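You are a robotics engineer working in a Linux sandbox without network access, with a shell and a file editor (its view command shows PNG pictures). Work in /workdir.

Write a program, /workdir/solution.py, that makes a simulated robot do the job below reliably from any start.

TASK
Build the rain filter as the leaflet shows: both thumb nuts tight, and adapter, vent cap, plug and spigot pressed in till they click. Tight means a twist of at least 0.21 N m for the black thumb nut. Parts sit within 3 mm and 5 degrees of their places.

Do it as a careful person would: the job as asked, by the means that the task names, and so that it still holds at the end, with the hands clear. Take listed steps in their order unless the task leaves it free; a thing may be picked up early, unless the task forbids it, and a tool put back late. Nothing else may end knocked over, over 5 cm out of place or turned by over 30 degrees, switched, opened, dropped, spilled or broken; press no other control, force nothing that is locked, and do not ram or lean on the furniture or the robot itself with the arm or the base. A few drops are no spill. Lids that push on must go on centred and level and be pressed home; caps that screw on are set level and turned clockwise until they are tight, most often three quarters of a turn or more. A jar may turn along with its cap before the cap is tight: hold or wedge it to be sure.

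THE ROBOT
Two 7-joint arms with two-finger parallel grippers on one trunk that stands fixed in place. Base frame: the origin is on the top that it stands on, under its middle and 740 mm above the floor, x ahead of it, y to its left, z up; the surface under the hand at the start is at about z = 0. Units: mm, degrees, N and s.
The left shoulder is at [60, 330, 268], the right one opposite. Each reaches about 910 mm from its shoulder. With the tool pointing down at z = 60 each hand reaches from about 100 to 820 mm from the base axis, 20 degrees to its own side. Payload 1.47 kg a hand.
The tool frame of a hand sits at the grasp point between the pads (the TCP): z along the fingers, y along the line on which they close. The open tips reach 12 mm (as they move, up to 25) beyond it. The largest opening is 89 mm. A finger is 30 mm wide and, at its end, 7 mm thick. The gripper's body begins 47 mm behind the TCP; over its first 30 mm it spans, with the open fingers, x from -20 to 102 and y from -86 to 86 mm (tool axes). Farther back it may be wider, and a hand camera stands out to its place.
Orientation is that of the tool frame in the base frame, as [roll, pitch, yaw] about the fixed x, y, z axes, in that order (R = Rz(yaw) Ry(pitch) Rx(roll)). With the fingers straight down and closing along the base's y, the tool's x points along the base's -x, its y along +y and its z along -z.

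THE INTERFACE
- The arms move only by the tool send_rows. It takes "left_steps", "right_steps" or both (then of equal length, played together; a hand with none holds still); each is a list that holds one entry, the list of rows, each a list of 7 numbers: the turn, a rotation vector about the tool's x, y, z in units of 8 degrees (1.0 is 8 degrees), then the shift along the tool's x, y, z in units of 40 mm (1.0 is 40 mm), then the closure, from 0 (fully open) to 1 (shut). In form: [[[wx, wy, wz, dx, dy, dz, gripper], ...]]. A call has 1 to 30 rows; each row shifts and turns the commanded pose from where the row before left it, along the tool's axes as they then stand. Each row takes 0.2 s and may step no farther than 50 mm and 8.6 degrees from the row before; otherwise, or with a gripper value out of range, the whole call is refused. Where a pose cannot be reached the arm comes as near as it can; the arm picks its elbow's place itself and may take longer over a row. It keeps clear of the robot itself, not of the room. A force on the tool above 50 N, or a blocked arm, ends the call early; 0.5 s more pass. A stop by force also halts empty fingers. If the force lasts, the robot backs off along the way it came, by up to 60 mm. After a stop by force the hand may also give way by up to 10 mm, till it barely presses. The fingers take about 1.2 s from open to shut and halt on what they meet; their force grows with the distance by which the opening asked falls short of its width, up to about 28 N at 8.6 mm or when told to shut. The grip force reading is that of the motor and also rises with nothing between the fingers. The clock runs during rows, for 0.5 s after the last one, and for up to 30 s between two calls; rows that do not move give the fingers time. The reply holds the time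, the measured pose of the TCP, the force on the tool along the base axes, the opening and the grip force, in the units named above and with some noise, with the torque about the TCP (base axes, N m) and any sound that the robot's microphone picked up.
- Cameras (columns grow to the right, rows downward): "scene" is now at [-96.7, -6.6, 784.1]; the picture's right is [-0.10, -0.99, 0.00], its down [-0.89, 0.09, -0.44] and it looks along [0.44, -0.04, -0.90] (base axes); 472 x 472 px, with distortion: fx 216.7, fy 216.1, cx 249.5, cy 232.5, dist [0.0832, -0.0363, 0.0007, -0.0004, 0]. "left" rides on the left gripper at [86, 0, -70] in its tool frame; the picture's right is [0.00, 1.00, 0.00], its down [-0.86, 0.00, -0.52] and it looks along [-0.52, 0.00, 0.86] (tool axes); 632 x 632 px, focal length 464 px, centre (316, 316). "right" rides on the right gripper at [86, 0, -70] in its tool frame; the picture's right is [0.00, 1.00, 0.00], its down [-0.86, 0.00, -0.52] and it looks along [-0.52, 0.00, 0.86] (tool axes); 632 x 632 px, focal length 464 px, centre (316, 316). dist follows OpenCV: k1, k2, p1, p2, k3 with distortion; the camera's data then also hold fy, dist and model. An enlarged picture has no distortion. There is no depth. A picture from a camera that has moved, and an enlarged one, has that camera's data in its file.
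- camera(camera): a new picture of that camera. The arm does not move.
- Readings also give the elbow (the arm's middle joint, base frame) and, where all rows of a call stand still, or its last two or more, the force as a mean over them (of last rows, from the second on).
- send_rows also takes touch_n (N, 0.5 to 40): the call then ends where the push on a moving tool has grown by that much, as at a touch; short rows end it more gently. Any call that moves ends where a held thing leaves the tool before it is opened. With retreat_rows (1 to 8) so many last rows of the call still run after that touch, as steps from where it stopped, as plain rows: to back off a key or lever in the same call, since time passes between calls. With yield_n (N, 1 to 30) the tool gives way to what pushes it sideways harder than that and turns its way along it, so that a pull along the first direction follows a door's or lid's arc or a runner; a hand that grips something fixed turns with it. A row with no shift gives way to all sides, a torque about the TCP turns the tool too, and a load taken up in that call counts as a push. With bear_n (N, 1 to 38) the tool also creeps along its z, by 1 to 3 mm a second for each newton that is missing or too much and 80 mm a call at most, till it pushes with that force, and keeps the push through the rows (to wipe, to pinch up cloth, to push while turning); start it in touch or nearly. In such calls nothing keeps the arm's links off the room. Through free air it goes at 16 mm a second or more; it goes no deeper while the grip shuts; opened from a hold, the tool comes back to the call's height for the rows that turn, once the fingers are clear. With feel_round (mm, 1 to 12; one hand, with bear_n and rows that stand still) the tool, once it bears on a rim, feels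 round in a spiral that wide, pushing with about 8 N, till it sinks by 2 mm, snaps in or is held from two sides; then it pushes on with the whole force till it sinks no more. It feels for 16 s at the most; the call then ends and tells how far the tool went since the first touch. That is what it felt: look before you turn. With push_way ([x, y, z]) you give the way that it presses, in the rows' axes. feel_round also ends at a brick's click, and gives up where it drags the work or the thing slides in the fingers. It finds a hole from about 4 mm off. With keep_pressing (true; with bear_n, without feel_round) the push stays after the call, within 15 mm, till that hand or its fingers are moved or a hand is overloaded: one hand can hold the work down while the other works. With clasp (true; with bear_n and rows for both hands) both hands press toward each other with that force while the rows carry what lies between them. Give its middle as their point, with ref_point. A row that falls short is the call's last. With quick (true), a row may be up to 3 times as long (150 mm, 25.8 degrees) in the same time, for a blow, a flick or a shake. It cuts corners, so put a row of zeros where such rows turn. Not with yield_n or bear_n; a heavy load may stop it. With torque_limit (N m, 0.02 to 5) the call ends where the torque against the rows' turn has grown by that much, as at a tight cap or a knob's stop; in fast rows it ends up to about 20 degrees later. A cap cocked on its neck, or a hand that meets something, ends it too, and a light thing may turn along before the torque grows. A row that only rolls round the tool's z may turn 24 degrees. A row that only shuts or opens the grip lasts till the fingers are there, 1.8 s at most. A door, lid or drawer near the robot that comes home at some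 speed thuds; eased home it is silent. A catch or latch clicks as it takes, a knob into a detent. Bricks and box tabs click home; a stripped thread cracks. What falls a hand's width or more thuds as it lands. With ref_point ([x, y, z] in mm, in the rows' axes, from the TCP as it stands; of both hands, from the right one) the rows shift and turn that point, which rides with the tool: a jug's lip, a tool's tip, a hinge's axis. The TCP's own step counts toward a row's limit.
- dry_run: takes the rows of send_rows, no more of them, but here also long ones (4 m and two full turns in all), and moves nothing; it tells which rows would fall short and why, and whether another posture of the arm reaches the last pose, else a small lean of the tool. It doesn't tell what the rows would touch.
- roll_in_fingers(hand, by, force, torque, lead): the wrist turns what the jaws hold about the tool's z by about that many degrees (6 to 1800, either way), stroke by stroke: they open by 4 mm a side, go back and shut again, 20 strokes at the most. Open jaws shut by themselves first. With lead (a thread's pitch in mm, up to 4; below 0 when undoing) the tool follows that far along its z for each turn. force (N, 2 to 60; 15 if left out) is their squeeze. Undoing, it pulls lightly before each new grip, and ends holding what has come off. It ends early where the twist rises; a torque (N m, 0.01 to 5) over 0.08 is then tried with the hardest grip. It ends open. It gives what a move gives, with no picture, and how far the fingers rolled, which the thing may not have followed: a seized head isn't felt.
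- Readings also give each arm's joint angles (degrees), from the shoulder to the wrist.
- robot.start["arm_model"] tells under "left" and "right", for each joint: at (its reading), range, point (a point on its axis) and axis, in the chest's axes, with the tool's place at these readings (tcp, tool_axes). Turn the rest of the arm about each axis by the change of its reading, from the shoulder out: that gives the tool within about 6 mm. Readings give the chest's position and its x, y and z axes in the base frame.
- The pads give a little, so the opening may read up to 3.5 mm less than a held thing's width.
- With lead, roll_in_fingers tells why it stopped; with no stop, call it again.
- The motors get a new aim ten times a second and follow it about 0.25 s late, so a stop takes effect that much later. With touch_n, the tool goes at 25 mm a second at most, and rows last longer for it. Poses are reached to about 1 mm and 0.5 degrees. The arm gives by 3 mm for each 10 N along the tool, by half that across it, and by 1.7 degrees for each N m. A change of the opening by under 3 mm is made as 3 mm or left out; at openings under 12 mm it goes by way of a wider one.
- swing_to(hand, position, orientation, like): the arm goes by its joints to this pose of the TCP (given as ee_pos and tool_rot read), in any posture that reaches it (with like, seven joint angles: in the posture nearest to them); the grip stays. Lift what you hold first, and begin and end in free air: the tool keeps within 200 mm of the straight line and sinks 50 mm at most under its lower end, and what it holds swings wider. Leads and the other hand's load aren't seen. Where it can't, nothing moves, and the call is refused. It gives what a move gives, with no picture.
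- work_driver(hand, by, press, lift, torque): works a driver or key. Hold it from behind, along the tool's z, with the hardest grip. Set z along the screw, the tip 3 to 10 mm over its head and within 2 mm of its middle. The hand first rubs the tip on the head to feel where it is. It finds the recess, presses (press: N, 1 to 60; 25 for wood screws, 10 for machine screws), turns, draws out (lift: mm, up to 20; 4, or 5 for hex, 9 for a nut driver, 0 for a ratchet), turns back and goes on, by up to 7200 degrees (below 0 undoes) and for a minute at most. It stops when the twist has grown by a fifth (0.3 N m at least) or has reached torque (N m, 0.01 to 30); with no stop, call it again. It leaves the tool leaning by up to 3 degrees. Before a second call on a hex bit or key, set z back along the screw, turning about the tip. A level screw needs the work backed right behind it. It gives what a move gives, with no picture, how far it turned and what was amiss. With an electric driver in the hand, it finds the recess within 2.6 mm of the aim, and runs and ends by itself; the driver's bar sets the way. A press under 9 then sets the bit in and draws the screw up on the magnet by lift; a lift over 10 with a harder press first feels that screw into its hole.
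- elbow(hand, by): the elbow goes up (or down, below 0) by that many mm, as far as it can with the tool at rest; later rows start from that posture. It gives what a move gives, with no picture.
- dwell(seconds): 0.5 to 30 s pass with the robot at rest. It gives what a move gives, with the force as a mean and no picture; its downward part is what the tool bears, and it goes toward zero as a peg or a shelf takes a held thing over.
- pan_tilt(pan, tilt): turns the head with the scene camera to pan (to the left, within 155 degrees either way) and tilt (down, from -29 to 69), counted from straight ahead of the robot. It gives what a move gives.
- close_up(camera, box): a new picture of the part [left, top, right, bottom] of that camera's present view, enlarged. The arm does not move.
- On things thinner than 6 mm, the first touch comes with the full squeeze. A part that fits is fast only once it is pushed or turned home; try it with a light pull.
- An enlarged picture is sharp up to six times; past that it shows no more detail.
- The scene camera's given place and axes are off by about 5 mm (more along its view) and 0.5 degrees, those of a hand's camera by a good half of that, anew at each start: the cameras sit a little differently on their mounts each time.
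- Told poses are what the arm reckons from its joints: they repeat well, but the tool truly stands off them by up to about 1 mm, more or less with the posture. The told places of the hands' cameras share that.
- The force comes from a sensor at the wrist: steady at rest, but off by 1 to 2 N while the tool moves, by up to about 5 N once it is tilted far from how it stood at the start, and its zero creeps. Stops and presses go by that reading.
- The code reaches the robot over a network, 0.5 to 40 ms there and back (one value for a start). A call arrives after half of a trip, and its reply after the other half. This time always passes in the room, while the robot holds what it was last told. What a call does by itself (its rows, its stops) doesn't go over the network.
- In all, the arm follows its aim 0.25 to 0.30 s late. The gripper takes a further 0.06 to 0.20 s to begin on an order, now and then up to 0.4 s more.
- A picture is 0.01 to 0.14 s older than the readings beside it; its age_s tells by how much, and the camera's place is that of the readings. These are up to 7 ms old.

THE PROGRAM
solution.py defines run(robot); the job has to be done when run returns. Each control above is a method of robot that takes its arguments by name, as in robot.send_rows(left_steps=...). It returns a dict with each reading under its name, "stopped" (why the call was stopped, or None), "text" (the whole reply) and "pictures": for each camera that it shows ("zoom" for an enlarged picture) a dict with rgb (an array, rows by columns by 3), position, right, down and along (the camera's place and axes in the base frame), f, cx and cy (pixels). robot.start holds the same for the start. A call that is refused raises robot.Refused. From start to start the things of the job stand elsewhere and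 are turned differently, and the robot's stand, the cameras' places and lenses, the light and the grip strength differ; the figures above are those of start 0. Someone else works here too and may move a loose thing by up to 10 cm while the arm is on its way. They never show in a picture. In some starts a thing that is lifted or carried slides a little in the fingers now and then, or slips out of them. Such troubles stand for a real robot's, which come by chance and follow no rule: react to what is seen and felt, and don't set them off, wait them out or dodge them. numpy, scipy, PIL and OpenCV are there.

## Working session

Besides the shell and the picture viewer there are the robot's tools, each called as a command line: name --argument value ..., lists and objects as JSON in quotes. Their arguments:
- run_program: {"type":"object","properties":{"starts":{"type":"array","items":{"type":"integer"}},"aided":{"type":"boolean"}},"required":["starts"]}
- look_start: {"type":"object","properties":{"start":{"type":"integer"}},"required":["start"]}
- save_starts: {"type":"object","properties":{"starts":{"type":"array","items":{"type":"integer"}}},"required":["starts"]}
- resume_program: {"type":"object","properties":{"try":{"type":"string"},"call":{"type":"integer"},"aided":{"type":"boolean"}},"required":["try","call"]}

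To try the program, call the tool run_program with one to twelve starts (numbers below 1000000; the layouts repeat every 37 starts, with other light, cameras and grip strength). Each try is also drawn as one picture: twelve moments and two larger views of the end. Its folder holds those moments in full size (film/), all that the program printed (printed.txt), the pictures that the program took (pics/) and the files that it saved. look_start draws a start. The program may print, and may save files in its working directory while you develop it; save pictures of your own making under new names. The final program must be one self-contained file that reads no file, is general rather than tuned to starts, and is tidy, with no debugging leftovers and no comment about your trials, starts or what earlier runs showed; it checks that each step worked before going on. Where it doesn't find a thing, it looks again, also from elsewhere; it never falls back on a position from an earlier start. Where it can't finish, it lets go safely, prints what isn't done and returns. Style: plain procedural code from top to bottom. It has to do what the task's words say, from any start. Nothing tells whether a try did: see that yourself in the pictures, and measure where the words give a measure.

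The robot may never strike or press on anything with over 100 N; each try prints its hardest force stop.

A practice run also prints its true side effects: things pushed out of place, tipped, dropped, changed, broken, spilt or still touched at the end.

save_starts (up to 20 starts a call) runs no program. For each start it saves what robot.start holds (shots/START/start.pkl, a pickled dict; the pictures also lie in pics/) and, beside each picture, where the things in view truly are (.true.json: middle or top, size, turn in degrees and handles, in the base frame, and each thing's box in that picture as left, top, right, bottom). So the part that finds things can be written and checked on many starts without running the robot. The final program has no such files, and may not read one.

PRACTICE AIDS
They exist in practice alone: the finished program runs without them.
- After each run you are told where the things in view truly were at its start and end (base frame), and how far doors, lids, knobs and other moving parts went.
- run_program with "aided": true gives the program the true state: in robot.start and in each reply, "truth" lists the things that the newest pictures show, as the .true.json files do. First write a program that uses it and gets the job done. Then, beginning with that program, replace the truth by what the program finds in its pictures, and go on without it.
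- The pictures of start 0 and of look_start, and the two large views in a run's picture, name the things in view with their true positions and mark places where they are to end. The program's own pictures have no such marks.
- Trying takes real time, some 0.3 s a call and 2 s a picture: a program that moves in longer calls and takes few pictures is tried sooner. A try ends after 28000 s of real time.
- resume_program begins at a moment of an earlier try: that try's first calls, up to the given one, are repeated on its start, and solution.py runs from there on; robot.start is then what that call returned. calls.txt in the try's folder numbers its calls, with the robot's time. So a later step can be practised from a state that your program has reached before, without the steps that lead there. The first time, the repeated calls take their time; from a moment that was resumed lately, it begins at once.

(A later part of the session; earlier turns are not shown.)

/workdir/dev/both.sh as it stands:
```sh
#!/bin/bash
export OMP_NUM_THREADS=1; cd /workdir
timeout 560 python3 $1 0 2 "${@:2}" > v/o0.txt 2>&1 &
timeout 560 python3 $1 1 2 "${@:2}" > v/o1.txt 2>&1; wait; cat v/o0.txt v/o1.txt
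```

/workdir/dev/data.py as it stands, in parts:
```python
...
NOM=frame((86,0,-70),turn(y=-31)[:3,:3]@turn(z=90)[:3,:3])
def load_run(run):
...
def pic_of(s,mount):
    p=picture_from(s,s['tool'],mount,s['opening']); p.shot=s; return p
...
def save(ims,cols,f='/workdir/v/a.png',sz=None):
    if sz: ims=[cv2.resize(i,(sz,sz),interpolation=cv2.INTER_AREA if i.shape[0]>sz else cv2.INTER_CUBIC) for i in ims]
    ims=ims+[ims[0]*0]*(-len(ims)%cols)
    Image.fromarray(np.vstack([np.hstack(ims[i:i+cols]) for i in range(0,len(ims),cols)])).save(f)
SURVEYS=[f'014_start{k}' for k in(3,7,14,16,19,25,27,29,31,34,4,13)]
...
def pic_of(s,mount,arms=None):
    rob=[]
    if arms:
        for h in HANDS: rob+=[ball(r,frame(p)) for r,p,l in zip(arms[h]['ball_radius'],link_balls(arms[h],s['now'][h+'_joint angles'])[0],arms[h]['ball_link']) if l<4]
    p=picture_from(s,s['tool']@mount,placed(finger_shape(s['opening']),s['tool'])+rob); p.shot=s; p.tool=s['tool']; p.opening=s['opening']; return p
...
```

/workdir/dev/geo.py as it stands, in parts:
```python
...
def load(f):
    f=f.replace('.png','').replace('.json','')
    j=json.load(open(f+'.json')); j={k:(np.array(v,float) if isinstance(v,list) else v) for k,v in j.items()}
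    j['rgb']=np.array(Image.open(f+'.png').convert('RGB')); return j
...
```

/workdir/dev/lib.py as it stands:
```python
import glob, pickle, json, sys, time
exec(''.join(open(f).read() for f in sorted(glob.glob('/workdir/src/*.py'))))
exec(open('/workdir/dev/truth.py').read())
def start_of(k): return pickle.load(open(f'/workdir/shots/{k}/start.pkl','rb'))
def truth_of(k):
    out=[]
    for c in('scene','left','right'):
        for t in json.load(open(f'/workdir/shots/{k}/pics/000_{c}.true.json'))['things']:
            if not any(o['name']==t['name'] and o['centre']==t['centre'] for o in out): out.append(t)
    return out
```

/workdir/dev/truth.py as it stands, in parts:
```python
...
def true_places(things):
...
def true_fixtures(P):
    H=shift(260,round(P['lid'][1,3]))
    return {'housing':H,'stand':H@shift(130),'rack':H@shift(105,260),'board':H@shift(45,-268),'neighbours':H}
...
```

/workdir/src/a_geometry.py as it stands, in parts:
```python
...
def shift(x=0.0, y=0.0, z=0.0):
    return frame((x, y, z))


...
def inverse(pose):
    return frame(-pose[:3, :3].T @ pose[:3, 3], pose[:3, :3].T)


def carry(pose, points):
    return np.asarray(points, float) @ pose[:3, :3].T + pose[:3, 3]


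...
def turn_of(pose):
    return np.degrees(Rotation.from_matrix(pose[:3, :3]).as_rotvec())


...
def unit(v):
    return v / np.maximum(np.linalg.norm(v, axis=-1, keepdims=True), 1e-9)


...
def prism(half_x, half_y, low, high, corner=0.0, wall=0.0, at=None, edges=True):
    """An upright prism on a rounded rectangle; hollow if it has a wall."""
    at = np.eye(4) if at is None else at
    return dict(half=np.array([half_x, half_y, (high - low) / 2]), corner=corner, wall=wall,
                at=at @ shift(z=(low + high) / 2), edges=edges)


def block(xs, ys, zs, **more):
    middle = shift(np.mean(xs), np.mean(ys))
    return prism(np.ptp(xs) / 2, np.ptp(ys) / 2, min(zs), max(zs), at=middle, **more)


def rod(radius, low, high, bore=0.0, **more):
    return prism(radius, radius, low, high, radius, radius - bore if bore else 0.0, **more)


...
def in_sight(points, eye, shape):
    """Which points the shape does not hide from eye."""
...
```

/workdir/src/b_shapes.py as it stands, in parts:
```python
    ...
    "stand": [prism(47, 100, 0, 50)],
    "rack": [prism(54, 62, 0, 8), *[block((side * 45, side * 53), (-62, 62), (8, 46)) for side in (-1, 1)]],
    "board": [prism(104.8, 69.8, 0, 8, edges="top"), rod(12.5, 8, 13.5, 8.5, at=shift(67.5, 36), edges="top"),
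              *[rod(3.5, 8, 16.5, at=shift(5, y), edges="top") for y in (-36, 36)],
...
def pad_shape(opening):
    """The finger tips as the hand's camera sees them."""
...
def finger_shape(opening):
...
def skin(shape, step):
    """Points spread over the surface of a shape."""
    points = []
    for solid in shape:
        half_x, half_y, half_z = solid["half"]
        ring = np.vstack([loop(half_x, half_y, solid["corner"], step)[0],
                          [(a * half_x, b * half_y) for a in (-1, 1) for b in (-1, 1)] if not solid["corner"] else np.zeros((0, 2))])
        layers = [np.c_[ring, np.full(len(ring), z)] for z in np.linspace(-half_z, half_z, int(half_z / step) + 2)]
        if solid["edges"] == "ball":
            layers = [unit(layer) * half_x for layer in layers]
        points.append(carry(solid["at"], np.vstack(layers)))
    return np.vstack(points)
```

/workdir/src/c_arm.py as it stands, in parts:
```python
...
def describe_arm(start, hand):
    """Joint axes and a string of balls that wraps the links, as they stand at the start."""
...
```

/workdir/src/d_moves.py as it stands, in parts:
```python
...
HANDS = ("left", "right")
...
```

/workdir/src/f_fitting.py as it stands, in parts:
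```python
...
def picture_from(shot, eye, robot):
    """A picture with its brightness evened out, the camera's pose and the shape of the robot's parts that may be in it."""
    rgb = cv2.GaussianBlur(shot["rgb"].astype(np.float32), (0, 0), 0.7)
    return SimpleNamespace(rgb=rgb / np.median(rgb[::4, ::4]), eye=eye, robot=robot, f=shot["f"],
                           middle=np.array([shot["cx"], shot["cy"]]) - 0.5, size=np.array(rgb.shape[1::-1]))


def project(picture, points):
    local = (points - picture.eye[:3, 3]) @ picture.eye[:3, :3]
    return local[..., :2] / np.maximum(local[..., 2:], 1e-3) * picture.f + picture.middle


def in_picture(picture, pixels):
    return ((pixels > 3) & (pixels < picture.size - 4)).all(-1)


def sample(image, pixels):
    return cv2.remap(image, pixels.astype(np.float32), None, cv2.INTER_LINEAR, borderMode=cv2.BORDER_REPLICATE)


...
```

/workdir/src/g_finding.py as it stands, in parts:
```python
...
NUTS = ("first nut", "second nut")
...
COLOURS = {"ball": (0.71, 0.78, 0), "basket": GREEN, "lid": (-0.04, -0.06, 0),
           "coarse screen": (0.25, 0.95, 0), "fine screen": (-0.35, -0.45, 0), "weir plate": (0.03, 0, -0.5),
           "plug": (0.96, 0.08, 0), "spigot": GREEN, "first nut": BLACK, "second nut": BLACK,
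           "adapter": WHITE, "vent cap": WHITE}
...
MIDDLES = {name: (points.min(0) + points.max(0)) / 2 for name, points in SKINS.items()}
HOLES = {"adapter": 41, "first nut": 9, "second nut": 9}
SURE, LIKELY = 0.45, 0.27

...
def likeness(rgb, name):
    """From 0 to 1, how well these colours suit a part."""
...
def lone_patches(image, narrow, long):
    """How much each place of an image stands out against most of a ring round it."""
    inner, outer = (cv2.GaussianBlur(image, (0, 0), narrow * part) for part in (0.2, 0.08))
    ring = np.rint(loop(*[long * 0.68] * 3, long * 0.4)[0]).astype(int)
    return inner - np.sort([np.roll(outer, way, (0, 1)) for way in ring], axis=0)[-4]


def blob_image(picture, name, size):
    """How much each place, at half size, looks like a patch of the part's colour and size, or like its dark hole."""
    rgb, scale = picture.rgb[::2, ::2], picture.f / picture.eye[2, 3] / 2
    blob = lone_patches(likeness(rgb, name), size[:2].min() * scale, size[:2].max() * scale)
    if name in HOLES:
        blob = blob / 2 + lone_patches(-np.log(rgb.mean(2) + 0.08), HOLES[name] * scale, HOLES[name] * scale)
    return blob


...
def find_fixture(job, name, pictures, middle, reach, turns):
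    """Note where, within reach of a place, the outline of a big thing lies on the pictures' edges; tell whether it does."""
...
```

```bash
cd /workdir; grep -E ' in |felt|press|push' runs/010_start5/printed.txt | cut -c1-330 | head -30
```

```text
   in [260.   12.   96.7] t=43.3 p=[260.8, 11.9, 96.5] rot=[180.0, -0.2, 60.0] F=[-0.4, -1.1, 5.2] M=[0.0, 0.06, 0.0] w=55.9 g=22.5 q=[58, -1, 2, 143, 0, 38, 0] stop=None right joints allow a turn about the tool's z of: [170.0, -170.0]
   in [ 260.  -142.    70.8] t=81.6 p=[259.4, -142.3, 71.4] rot=[180.0, 0.0, -90.1] F=[0.4, 0.1, -0.1] M=[-0.02, 0.05, 0.0] w=36.1 g=27.1 q=[66, 21, 2, 118, -1, 41, -22] stop=None left joints allow a turn about the tool's z of: [190.0, -230.0]
   in [260.  -40.   98.6] t=108.3 p=[260.2, -40.4, 99.3] rot=[-179.8, 0.0, -0.1] F=[0.6, 0.1, 0.5] M=[0.03, 0.04, 0.01] w=6.0 g=27.3 q=[58, 3, 3, 137, 0, 40, 62] stop=stopped in row 4 (left hand): the force on the tool changed by as much as was asked; the commanded pose now lies on the row's line, as far along as the tool got le
   in [260.  -70.   98.6] t=134.4 p=[260.0, -70.0, 98.0] rot=[179.9, 0.0, -0.2] F=[0.4, -0.3, 2.5] M=[0.05, 0.21, 0.0] w=6.0 g=26.6 q=[51, 7, 13, 132, -2, 41, 65] stop=None left joints allow a turn about the tool's z of: [240.0, -110.0]
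   in [ 260.  -100.    98.6] t=161.8 p=[259.8, -100.1, 99.4] rot=[-180.0, 0.0, 0.2] F=[-0.5, 1.4, 4.7] M=[0.01, 0.29, -0.08] w=6.0 g=26.7 q=[50, 12, 15, 126, -4, 43, 69] stop=None left joints allow a turn about the tool's z of: [280.0, -110.0]
   in [260.  -60.  125.9] t=181.9 p=[260.3, -60.8, 126.8] rot=[179.9, -0.1, -90.0] F=[0.2, -0.1, -0.8] M=[-0.14, 0.06, -0.01] w=12.0 g=21.2 q=[55, 2, 8, 132, 0, 45, -27] stop=stopped in row 2 (left hand): the force on the tool changed by as much as was asked; the commanded pose now lies on the row's line, as far along as the too
   in [260.   78.  125.7] t=205.9 p=[259.9, 78.1, 135.8] rot=[179.9, -0.1, -89.9] F=[0.7, -0.3, 0.5] M=[0.04, 0.1, -0.01] w=29.9 g=24.1 q=[50, -21, 2, 154, 1, 47, -39] stop=stopped in row 2 (left hand): the force on the tool changed by as much as was asked; the commanded pose now lies on the row's line, as far along as the tool 
   in [ 260.  -198.   125.7] t=434.2 p=[260.0, -197.6, 135.6] rot=[-179.8, 0.0, 90.0] F=[0.5, -0.3, 0.3] M=[0.06, 0.1, -0.01] w=29.9 g=24.3 q=[34, -42, 0, 168, 0, 54, -56] stop=stopped in row 2 (right hand): the force on the tool changed by as much as was asked; the commanded pose now lies on the row's line, as far along as the 
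   in [260.   12.  146.4] t=639.0 p=[260.7, 11.8, 152.6] rot=[-180.0, -0.1, 0.1] F=[0.1, -1.6, 0.7] M=[0.03, 0.08, 0.0] w=58.0 g=22.1 q=[60, -8, 0, 139, 0, 49, 60] stop=stopped in row 2 (right hand): the force on the tool changed by as much as was asked; the commanded pose now lies on the row's line, as far along as the tool got
   push t=640.4 p=[261.0, 12.0, 152.4] rot=[179.9, 0.0, 0.1] F=[-0.9, -3.2, 6.4] M=[-0.08, 0.15, 0.0] w=58.0 g=22.5 q=[60, -8, 0, 139, 0, 49, 60] stop=None right joints allow a turn about the tool's z of: [110.0, -240.0]
   push t=641.7 p=[261.0, 12.1, 152.4] rot=[179.9, 0.0, 0.1] F=[-2.1, -5.4, 10.8] M=[-0.12, 0.19, 0.0] w=58.0 g=22.6 q=[60, -8, 0, 139, 0, 49, 60] stop=None right joints allow a turn about the tool's z of: [110.0, -240.0]
   push t=643.0 p=[261.0, 12.2, 152.3] rot=[179.9, 0.0, 0.1] F=[-2.0, -8.3, 16.8] M=[-0.23, 0.21, -0.01] w=58.0 g=22.6 q=[60, -8, 0, 139, 0, 49, 60] stop=None right joints allow a turn about the tool's z of: [110.0, -240.0]
   push t=644.4 p=[261.1, 12.3, 152.2] rot=[179.8, -0.1, 0.1] F=[-3.7, -11.6, 23.1] M=[-0.28, 0.19, 0.0] w=58.0 g=23.0 q=[60, -8, 0, 139, 0, 49, 60] stop=None right joints allow a turn about the tool's z of: [110.0, -240.0]
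   push t=645.7 p=[261.4, 12.3, 151.0] rot=[179.8, -0.3, 0.1] F=[-4.2, -12.8, 25.3] M=[-0.34, 0.1, 0.0] w=58.0 g=23.0 q=[60, -8, 0, 139, 0, 49, 60] stop=None right joints allow a turn about the tool's z of: [110.0, -240.0]
   in [ 260.  -142.   125.9] t=671.6 p=[260.0, -142.7, 134.2] rot=[179.9, -0.5, 44.9] F=[0.8, -1.1, 0.2] M=[0.15, 0.1, -0.01] w=15.2 g=0.4 q=[43, -33, 0, 163, 0, 49, -2] stop=stopped in row 2 (right hand): the force on the tool changed by as much as was asked; the commanded pose now lies on the row's line, as far along as the to
   push t=672.9 p=[260.2, -142.6, 133.9] rot=[179.9, -0.5, 44.9] F=[-0.4, -2.3, 4.7] M=[0.14, 0.14, 0.0] w=15.6 g=1.0 q=[43, -33, 0, 163, 0, 49, -2] stop=None right joints allow a turn about the tool's z of: [230.0, -220.0]
   push t=674.5 p=[260.1, -142.7, 133.9] rot=[179.9, -0.4, 44.9] F=[-0.1, -1.6, 1.2] M=[0.17, 0.08, 0.0] w=15.6 g=1.4 q=[43, -33, 0, 163, 0, 49, -2] stop=stopped in row 4 (right hand): the force on the tool changed by as much as was asked; the commanded pose now lies on the row's line, as far along as the tool got right joints a
   push t=675.8 p=[260.1, -142.7, 133.8] rot=[179.9, -0.5, 44.9] F=[-2.3, -4.0, 7.5] M=[0.13, 0.16, -0.01] w=15.6 g=1.0 q=[43, -33, 0, 163, 0, 49, -2] stop=None right joints allow a turn about the tool's z of: [230.0, -220.0]
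   push t=677.2 p=[260.2, -142.6, 133.7] rot=[179.9, -0.4, 44.9] F=[-5.3, -6.7, 14.8] M=[0.04, 0.21, -0.02] w=15.6 g=1.5 q=[43, -33, 0, 163, 0, 49, -2] stop=None right joints allow a turn about the tool's z of: [230.0, -220.0]
   push t=679.1 p=[261.0, -141.5, 129.4] rot=[179.9, -0.5, 44.9] F=[-2.2, -2.8, 9.5] M=[0.05, 0.13, -0.01] w=16.1 g=15.2 q=[43, -32, 0, 163, 0, 48, -2] stop=None right joints allow a turn about the tool's z of: [230.0, -220.0]
   in [179.   12.   61.9] t=724.5 p=[177.0, 12.0, 61.9] rot=[179.9, 0.1, -0.1] F=[-1.3, -0.3, -0.2] M=[0.05, 0.1, 0.02] w=26.0 g=28.1 q=[68, -6, 2, 155, 1, 30, 69] stop=stopped in row 2 (left hand): the force on the tool changed by as much as was asked; the commanded pose now lies on the row's line, as far along as the tool got 
   push t=725.9 p=[177.2, 12.1, 61.9] rot=[180.0, 0.3, -0.3] F=[-7.8, 0.2, 1.8] M=[0.07, 0.18, 0.04] w=26.0 g=27.8 q=[68, -6, 2, 155, 1, 30, 69] stop=None left joints allow a turn about the tool's z of: [250.0, -110.0]
   push t=727.2 p=[177.4, 12.2, 61.9] rot=[-179.9, 0.4, -0.5] F=[-12.3, 0.8, 3.1] M=[0.03, 0.25, 0.04] w=26.0 g=27.8 q=[68, -6, 2, 155, 1, 31, 68] stop=None left joints allow a turn about the tool's z of: [250.0, -110.0]
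   push t=728.6 p=[178.5, 12.2, 62.1] rot=[-179.8, 0.5, -0.3] F=[-17.9, 0.6, 3.7] M=[0.0, 0.24, 0.22] w=26.0 g=27.8 q=[68, -6, 2, 155, 1, 31, 68] stop=None left joints allow a turn about the tool's z of: [240.0, -110.0] | heard: snap
   push t=729.9 p=[178.6, 12.2, 62.1] rot=[-179.8, 0.7, -0.7] F=[-25.1, -1.3, 4.6] M=[-0.02, 0.38, 0.17] w=26.0 g=27.5 q=[68, -6, 2, 155, 2, 31, 67] stop=None left joints allow a turn about the tool's z of: [240.0, -110.0]
   push t=731.2 p=[178.9, 12.2, 62.1] rot=[-179.7, 1.1, -0.9] F=[-31.6, -1.4, 6.1] M=[-0.02, 0.59, 0.19] w=26.0 g=27.1 q=[68, -5, 2, 155, 2, 32, 66] stop=None left joints allow a turn about the tool's z of: [240.0, -110.0]
   in [ 179.  -142.    76.9] t=757.3 p=[177.3, -141.7, 76.5] rot=[-179.8, 0.1, 0.1] F=[-3.7, -1.3, -0.9] M=[0.03, 0.17, -0.02] w=24.8 g=21.4 q=[74, 16, 2, 124, -1, 40, 76] stop=None left joints allow a turn about the tool's z of: [290.0, -130.0]
   push t=758.6 p=[177.4, -142.0, 76.5] rot=[-179.6, 0.3, 0.0] F=[-8.5, 0.6, 0.2] M=[0.09, 0.17, 0.03] w=24.8 g=20.5 q=[74, 16, 2, 124, 0, 41, 76] stop=None left joints allow a turn about the tool's z of: [290.0, -130.0]
   push t=760.0 p=[177.5, -142.1, 76.3] rot=[-179.6, 0.4, -0.3] F=[-12.8, 0.5, 0.5] M=[0.04, 0.24, 0.05] w=24.8 g=21.2 q=[74, 16, 2, 124, 0, 41, 76] stop=None left joints allow a turn about the tool's z of: [290.0, -130.0]
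   push t=761.3 p=[177.5, -142.2, 76.2] rot=[-179.5, 0.5, -0.3] F=[-15.8, 2.0, 2.0] M=[0.06, 0.23, 0.1] w=24.8 g=21.5 q=[74, 16, 2, 124, 0, 41, 76] stop=None left joints allow a turn about the tool's z of: [290.0, -110.0]
```

```bash
cd /workdir; export OMP_NUM_THREADS=1
python3 - <<'E'
def sub(p,*pairs):
    p='/workdir/src/'+p; s=open(p).read()
    for a,b in pairs:
        assert a in s,(p,a); s=s.replace(a,b)
    open(p,'w').write(s)
sub('b_shapes.py',('''            layers = [unit(layer) * half_x for layer in layers]''','''            layers = [np.c_[ring * np.cos(a), np.full(len(ring), half_z * np.sin(a))] for a in np.linspace(-1.5, 1.5, 9)]'''),
 ('rod(12.5, 8, 13.5, 8.5, at=shift(67.5, 36), edges="top")','rod(12.5, 8, 11, 10, at=shift(67.5, 36), edges="top")'),
 ('''"rack": [prism(54, 62, 0, 8), *[block((side * 45, side * 53), (-62, 62), (8, 46)) for side in (-1, 1)]],''','''"rack": [prism(54, 62, 0, 8, edges="top"), *[block((side * 45, side * 53), (-62, 62), (8, 46), edges="top") for side in (-1, 1)]],'''))
sub('g_finding.py',
 ('''    blob = lone_patches(likeness(rgb, name), size[:2].min() * scale, size[:2].max() * scale)
    if name in HOLES:
        blob = blob / 2 + lone_patches(-np.log(rgb.mean(2) + 0.08), HOLES[name] * scale, HOLES[name] * scale)
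    return blob
''','''    if name == "adapter":
        return lone_patches(-likeness(rgb, name), 41 * scale, 41 * scale)
    blob = lone_patches(likeness(rgb, name), size[:2].min() * scale, size[:2].max() * scale)
    return blob + 2 * lone_patches(-np.log(rgb.mean(2) + 0.08), 9 * scale, 9 * scale) if name in NUTS else blob
'''),('HOLES = {"adapter": 41, "first nut": 9, "second nut": 9}\n',''))
E
cat > dev/t12.py <<'E'
exec(open('/workdir/dev/data.py').read())
np.set_printoptions(precision=1,suppress=True,linewidth=150)
M=pickle.load(open('/workdir/dev/mounts.pkl','rb'))
for run in SURVEYS[int(sys.argv[1])::int(sys.argv[2])]:
    d=load_run(run); P=true_places(d.things); P.update(true_fixtures(P)); arms={h:describe_arm(d.start,h) for h in HANDS}
    o=[]
    for h in HANDS:
        S=[s for s in d.shots if s['hand']==h][1:4]
        pose,share=fit([(picture_from(s,d.told[h],[]),pad_shape(s['opening']),finger_shape(s['opening'])[1::4]) for s in S],np.eye(4),(3,3,4,.3,.3,.3),search=36)
        m=inverse(pose)@d.told[h]; o.append(f"{share:.2f} {(m@inverse(M[run,h]))[:3,3]} told {(d.told[h]@inverse(NOM))[:3,3]}")
    print(run,*o)
    ps=[pic_of(s,M[run,s['hand']],arms) for s in d.shots if s['opening']>80]; H=P['housing']; job=SimpleNamespace(places={'housing':H},misses={n:[] for n in COLOURS})
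    for n,mid in(('lid',shift(130,0,50)),('rack',shift(105,260)),('board',shift(45,-268))):
        t=time.time(); ok=find_fixture(job,n,ps[:4],H@mid@shift(20,-25),(90,90),range(-12,13,4)); print('   ',n,f'{job.score:.2f}',ok and ((inverse(P[n])@job.places[n])[:3,3],turn_of(inverse(P[n])@job.places[n])[2].round(1)),round(time.time()-t,1),end='')
    print()
E
dev/both.sh dev/t12.py
```

```text
014_start3 0.57 [-0.   0.   0.1] told [-0.1 -0.1 -1.3] 0.47 [-0.   0.   0.1] told [0.6 0.1 0.3]
    lid 0.58 (array([-0.1,  0.7,  0. ]), np.float64(-0.0)) 0.5    rack 0.47 (array([ 0.4, -1.8, -0. ]), np.float64(-0.5)) 0.2    board 0.59 (array([-0. ,  0.5, -0. ]), np.float64(0.1)) 0.9
014_start14 0.55 [ 0.  0. -0.] told [-0.2  0.2 -1.1] 0.56 [ 0. -0. -0.] told [-0.1  0.5  0.3]
    lid 0.52 (array([ 0.3,  0.8, -0. ]), np.float64(0.0)) 0.5    rack 0.46 (array([ 1.2, -4.7, -0. ]), np.float64(-0.0)) 0.3    board 0.74 (array([ 0.4,  0.5, -0. ]), np.float64(-0.1)) 0.4
014_start19 0.54 [ 0.  0. -0.] told [-0.6  0.  -1.6] 0.54 [-0. -0. -0.] told [-0.6  0.   0.3]
    lid 0.57 (array([-0.4, -0.1,  0. ]), np.float64(0.1)) 0.8    rack 0.45 (array([0.4, 2.2, 0. ]), np.float64(0.1)) 0.2    board 0.52 (array([-0.2,  2.9,  0. ]), np.float64(-0.0)) 0.6
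014_start27 0.55 [-0.  0.  0.] told [-0.4  0.  -1.4] 0.59 [-0.  0.  0.] told [-0.4 -0.3  0.1]
    lid 0.58 (array([-0.3, -0.4, -0. ]), np.float64(-0.1)) 0.5    rack 0.41 (array([ 0.8, -3.2,  0. ]), np.float64(0.1)) 0.2    board 0.71 (array([-0.4, -0.7, -0. ]), np.float64(0.2)) 0.5
014_start31 0.55 [-0. -0.  0.] told [ 0.1 -0.4 -0.8] 0.47 [ 0. -0. -0.] told [-0.2 -0.7  0.3]
    lid 0.57 (array([-0. ,  0.3,  0. ]), np.float64(0.2)) 0.5    rack 0.40 (array([0.5, 4.6, 0. ]), np.float64(0.1)) 0.3    board 0.48 (array([ 0.6,  1.4, -0. ]), np.float64(-0.0)) 0.4
014_start4 0.51 [-0.  0.  0.] told [-0.4  0.3 -1.3] 0.52 [-0.  0.  0.] told [-0.9  0.3  0.2]
    lid 0.41 (array([-3. , -1.2, -0. ]), np.float64(-0.2)) 0.6    rack 0.36 (array([-0.8, -1.3,  0. ]), np.float64(-0.3)) 0.4    board 0.55 (array([ 0.4,  0.2, -0. ]), np.float64(-0.1)) 0.5
014_start7 0.51 [-0.   0.   0.1] told [ 0.4  0.1 -1.3] 0.55 [-0.  -0.   0.1] told [0.5 0.5 0.4]
    lid 0.61 (array([-0.5, -0.8,  0. ]), np.float64(0.0)) 0.5    rack 0.34 (array([  0.3, -18. ,   0. ]), np.float64(-1.0)) 0.6    board 0.65 (array([-0.3,  1.8, -0. ]), np.float64(0.0)) 0.7
014_start16 0.58 [-0.  0.  0.] told [ 0.1 -0.2 -0.8] 0.53 [-0. -0.  0.] told [ 0.2 -0.5  0.2]
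    lid 0.70 (array([ 0. , -0.5, -0. ]), np.float64(-0.1)) 0.9    rack 0.45 (array([  1.5, -11.8,   0. ]), np.float64(0.2)) 0.2    board 0.77 (array([ 0.1, -0.7,  0. ]), np.float64(0.0)) 0.5
014_start25 0.60 [0. 0. 0.] told [ 0.1 -0.2 -1.1] 0.58 [0. 0. 0.] told [ 0.4 -0.7  0.3]
    lid 0.55 (array([ 0.9,  1.2, -0. ]), np.float64(-0.1)) 0.7    rack 0.40 (array([-1.2, -0.5, -0. ]), np.float64(-1.4)) 0.4    board 0.64 (array([ 0.8,  1.5, -0. ]), np.float64(-0.0)) 0.6
014_start29 0.50 [-0. -0.  0.] told [ 0.2  0.6 -1.4] 0.56 [-0.  0.  0.] told [-0.3  0.8  0.6]
    lid 0.57 (array([-0.9, -1.8, -0. ]), np.float64(-0.2)) 0.5    rack 0.47 (array([ 1.1,  3.2, -0. ]), np.float64(0.1)) 0.3    board 0.67 (array([-1.3, -1.8,  0. ]), np.float64(0.1)) 0.5
014_start34 0.52 [0. 0. 0.] told [-0.2  0.1 -1.1] 0.53 [0. 0. 0.] told [-0.5 -0.5  0.3]
    lid 0.50 (array([ 1.6, -0.3, -0. ]), np.float64(0.0)) 0.5    rack 0.47 (array([  2.9, -11.9,   0. ]), np.float64(0.2)) 0.3    board 0.60 (array([ 1.1, -0.8,  0. ]), np.float64(0.2)) 0.4
014_start13 0.57 [-0.  0.  0.] told [-0.1  0.1 -1.1] 0.53 [-0. -0.  0.] told [-0.1 -0.5  0.1]
    lid 0.46 (array([-1.9,  0.6, -0. ]), np.float64(0.3)) 0.5    rack 0.39 (array([-1.3,  0.6,  0. ]), np.float64(-0.1)) 0.2    board 0.56 (array([ 1.1,  1.1, -0. ]), np.float64(0.0)) 0.5
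```

```bash
cd /workdir; export OMP_NUM_THREADS=1; cat > dev/t13.py <<'E'
exec(open('/workdir/dev/data.py').read())
M=pickle.load(open('/workdir/dev/mounts.pkl','rb'))
def rect(n,z,half,runs):
    ims=[]
    for run in runs:
        d=load_run(run); P=true_places(d.things); P.update(true_fixtures(P))
        for s in d.shots:
            if s['opening']<80: continue
            p=pic_of(s,M[run,s['hand']]); g=np.arange(half,-half,-2*half/500)
            Y,X=np.meshgrid(g,g); W=carry(P[n],np.stack([X,Y,X*0+z],-1)); u=project(p,W)
            if in_picture(p,u).all() and in_sight(W[::100,::100].reshape(-1,3),p.eye[:3,3],p.robot).all(): ims.append((sample(s['rgb'],u)/np.median(s['rgb'])*110))
    im=np.clip(np.median(ims,0),0,255).astype(np.uint8); print(len(ims))
    for v in range(-half//10*10,half,10):
        k=int((half-v)/(2*half)*500); c=(255,0,0) if v%50==0 else (0,0,255)
        if 0<=k<500: im[k,:8]=c; im[:8,k]=c; im[k,248:252]=c; im[248:252,k]=c
    return im
R=SURVEYS[:8]
save([rect('rack',z,80,R) for z in(8,30,38,46,54,60)],3)
E
python3 dev/t13.py
```

```text
30
30
27
25
25
23
```

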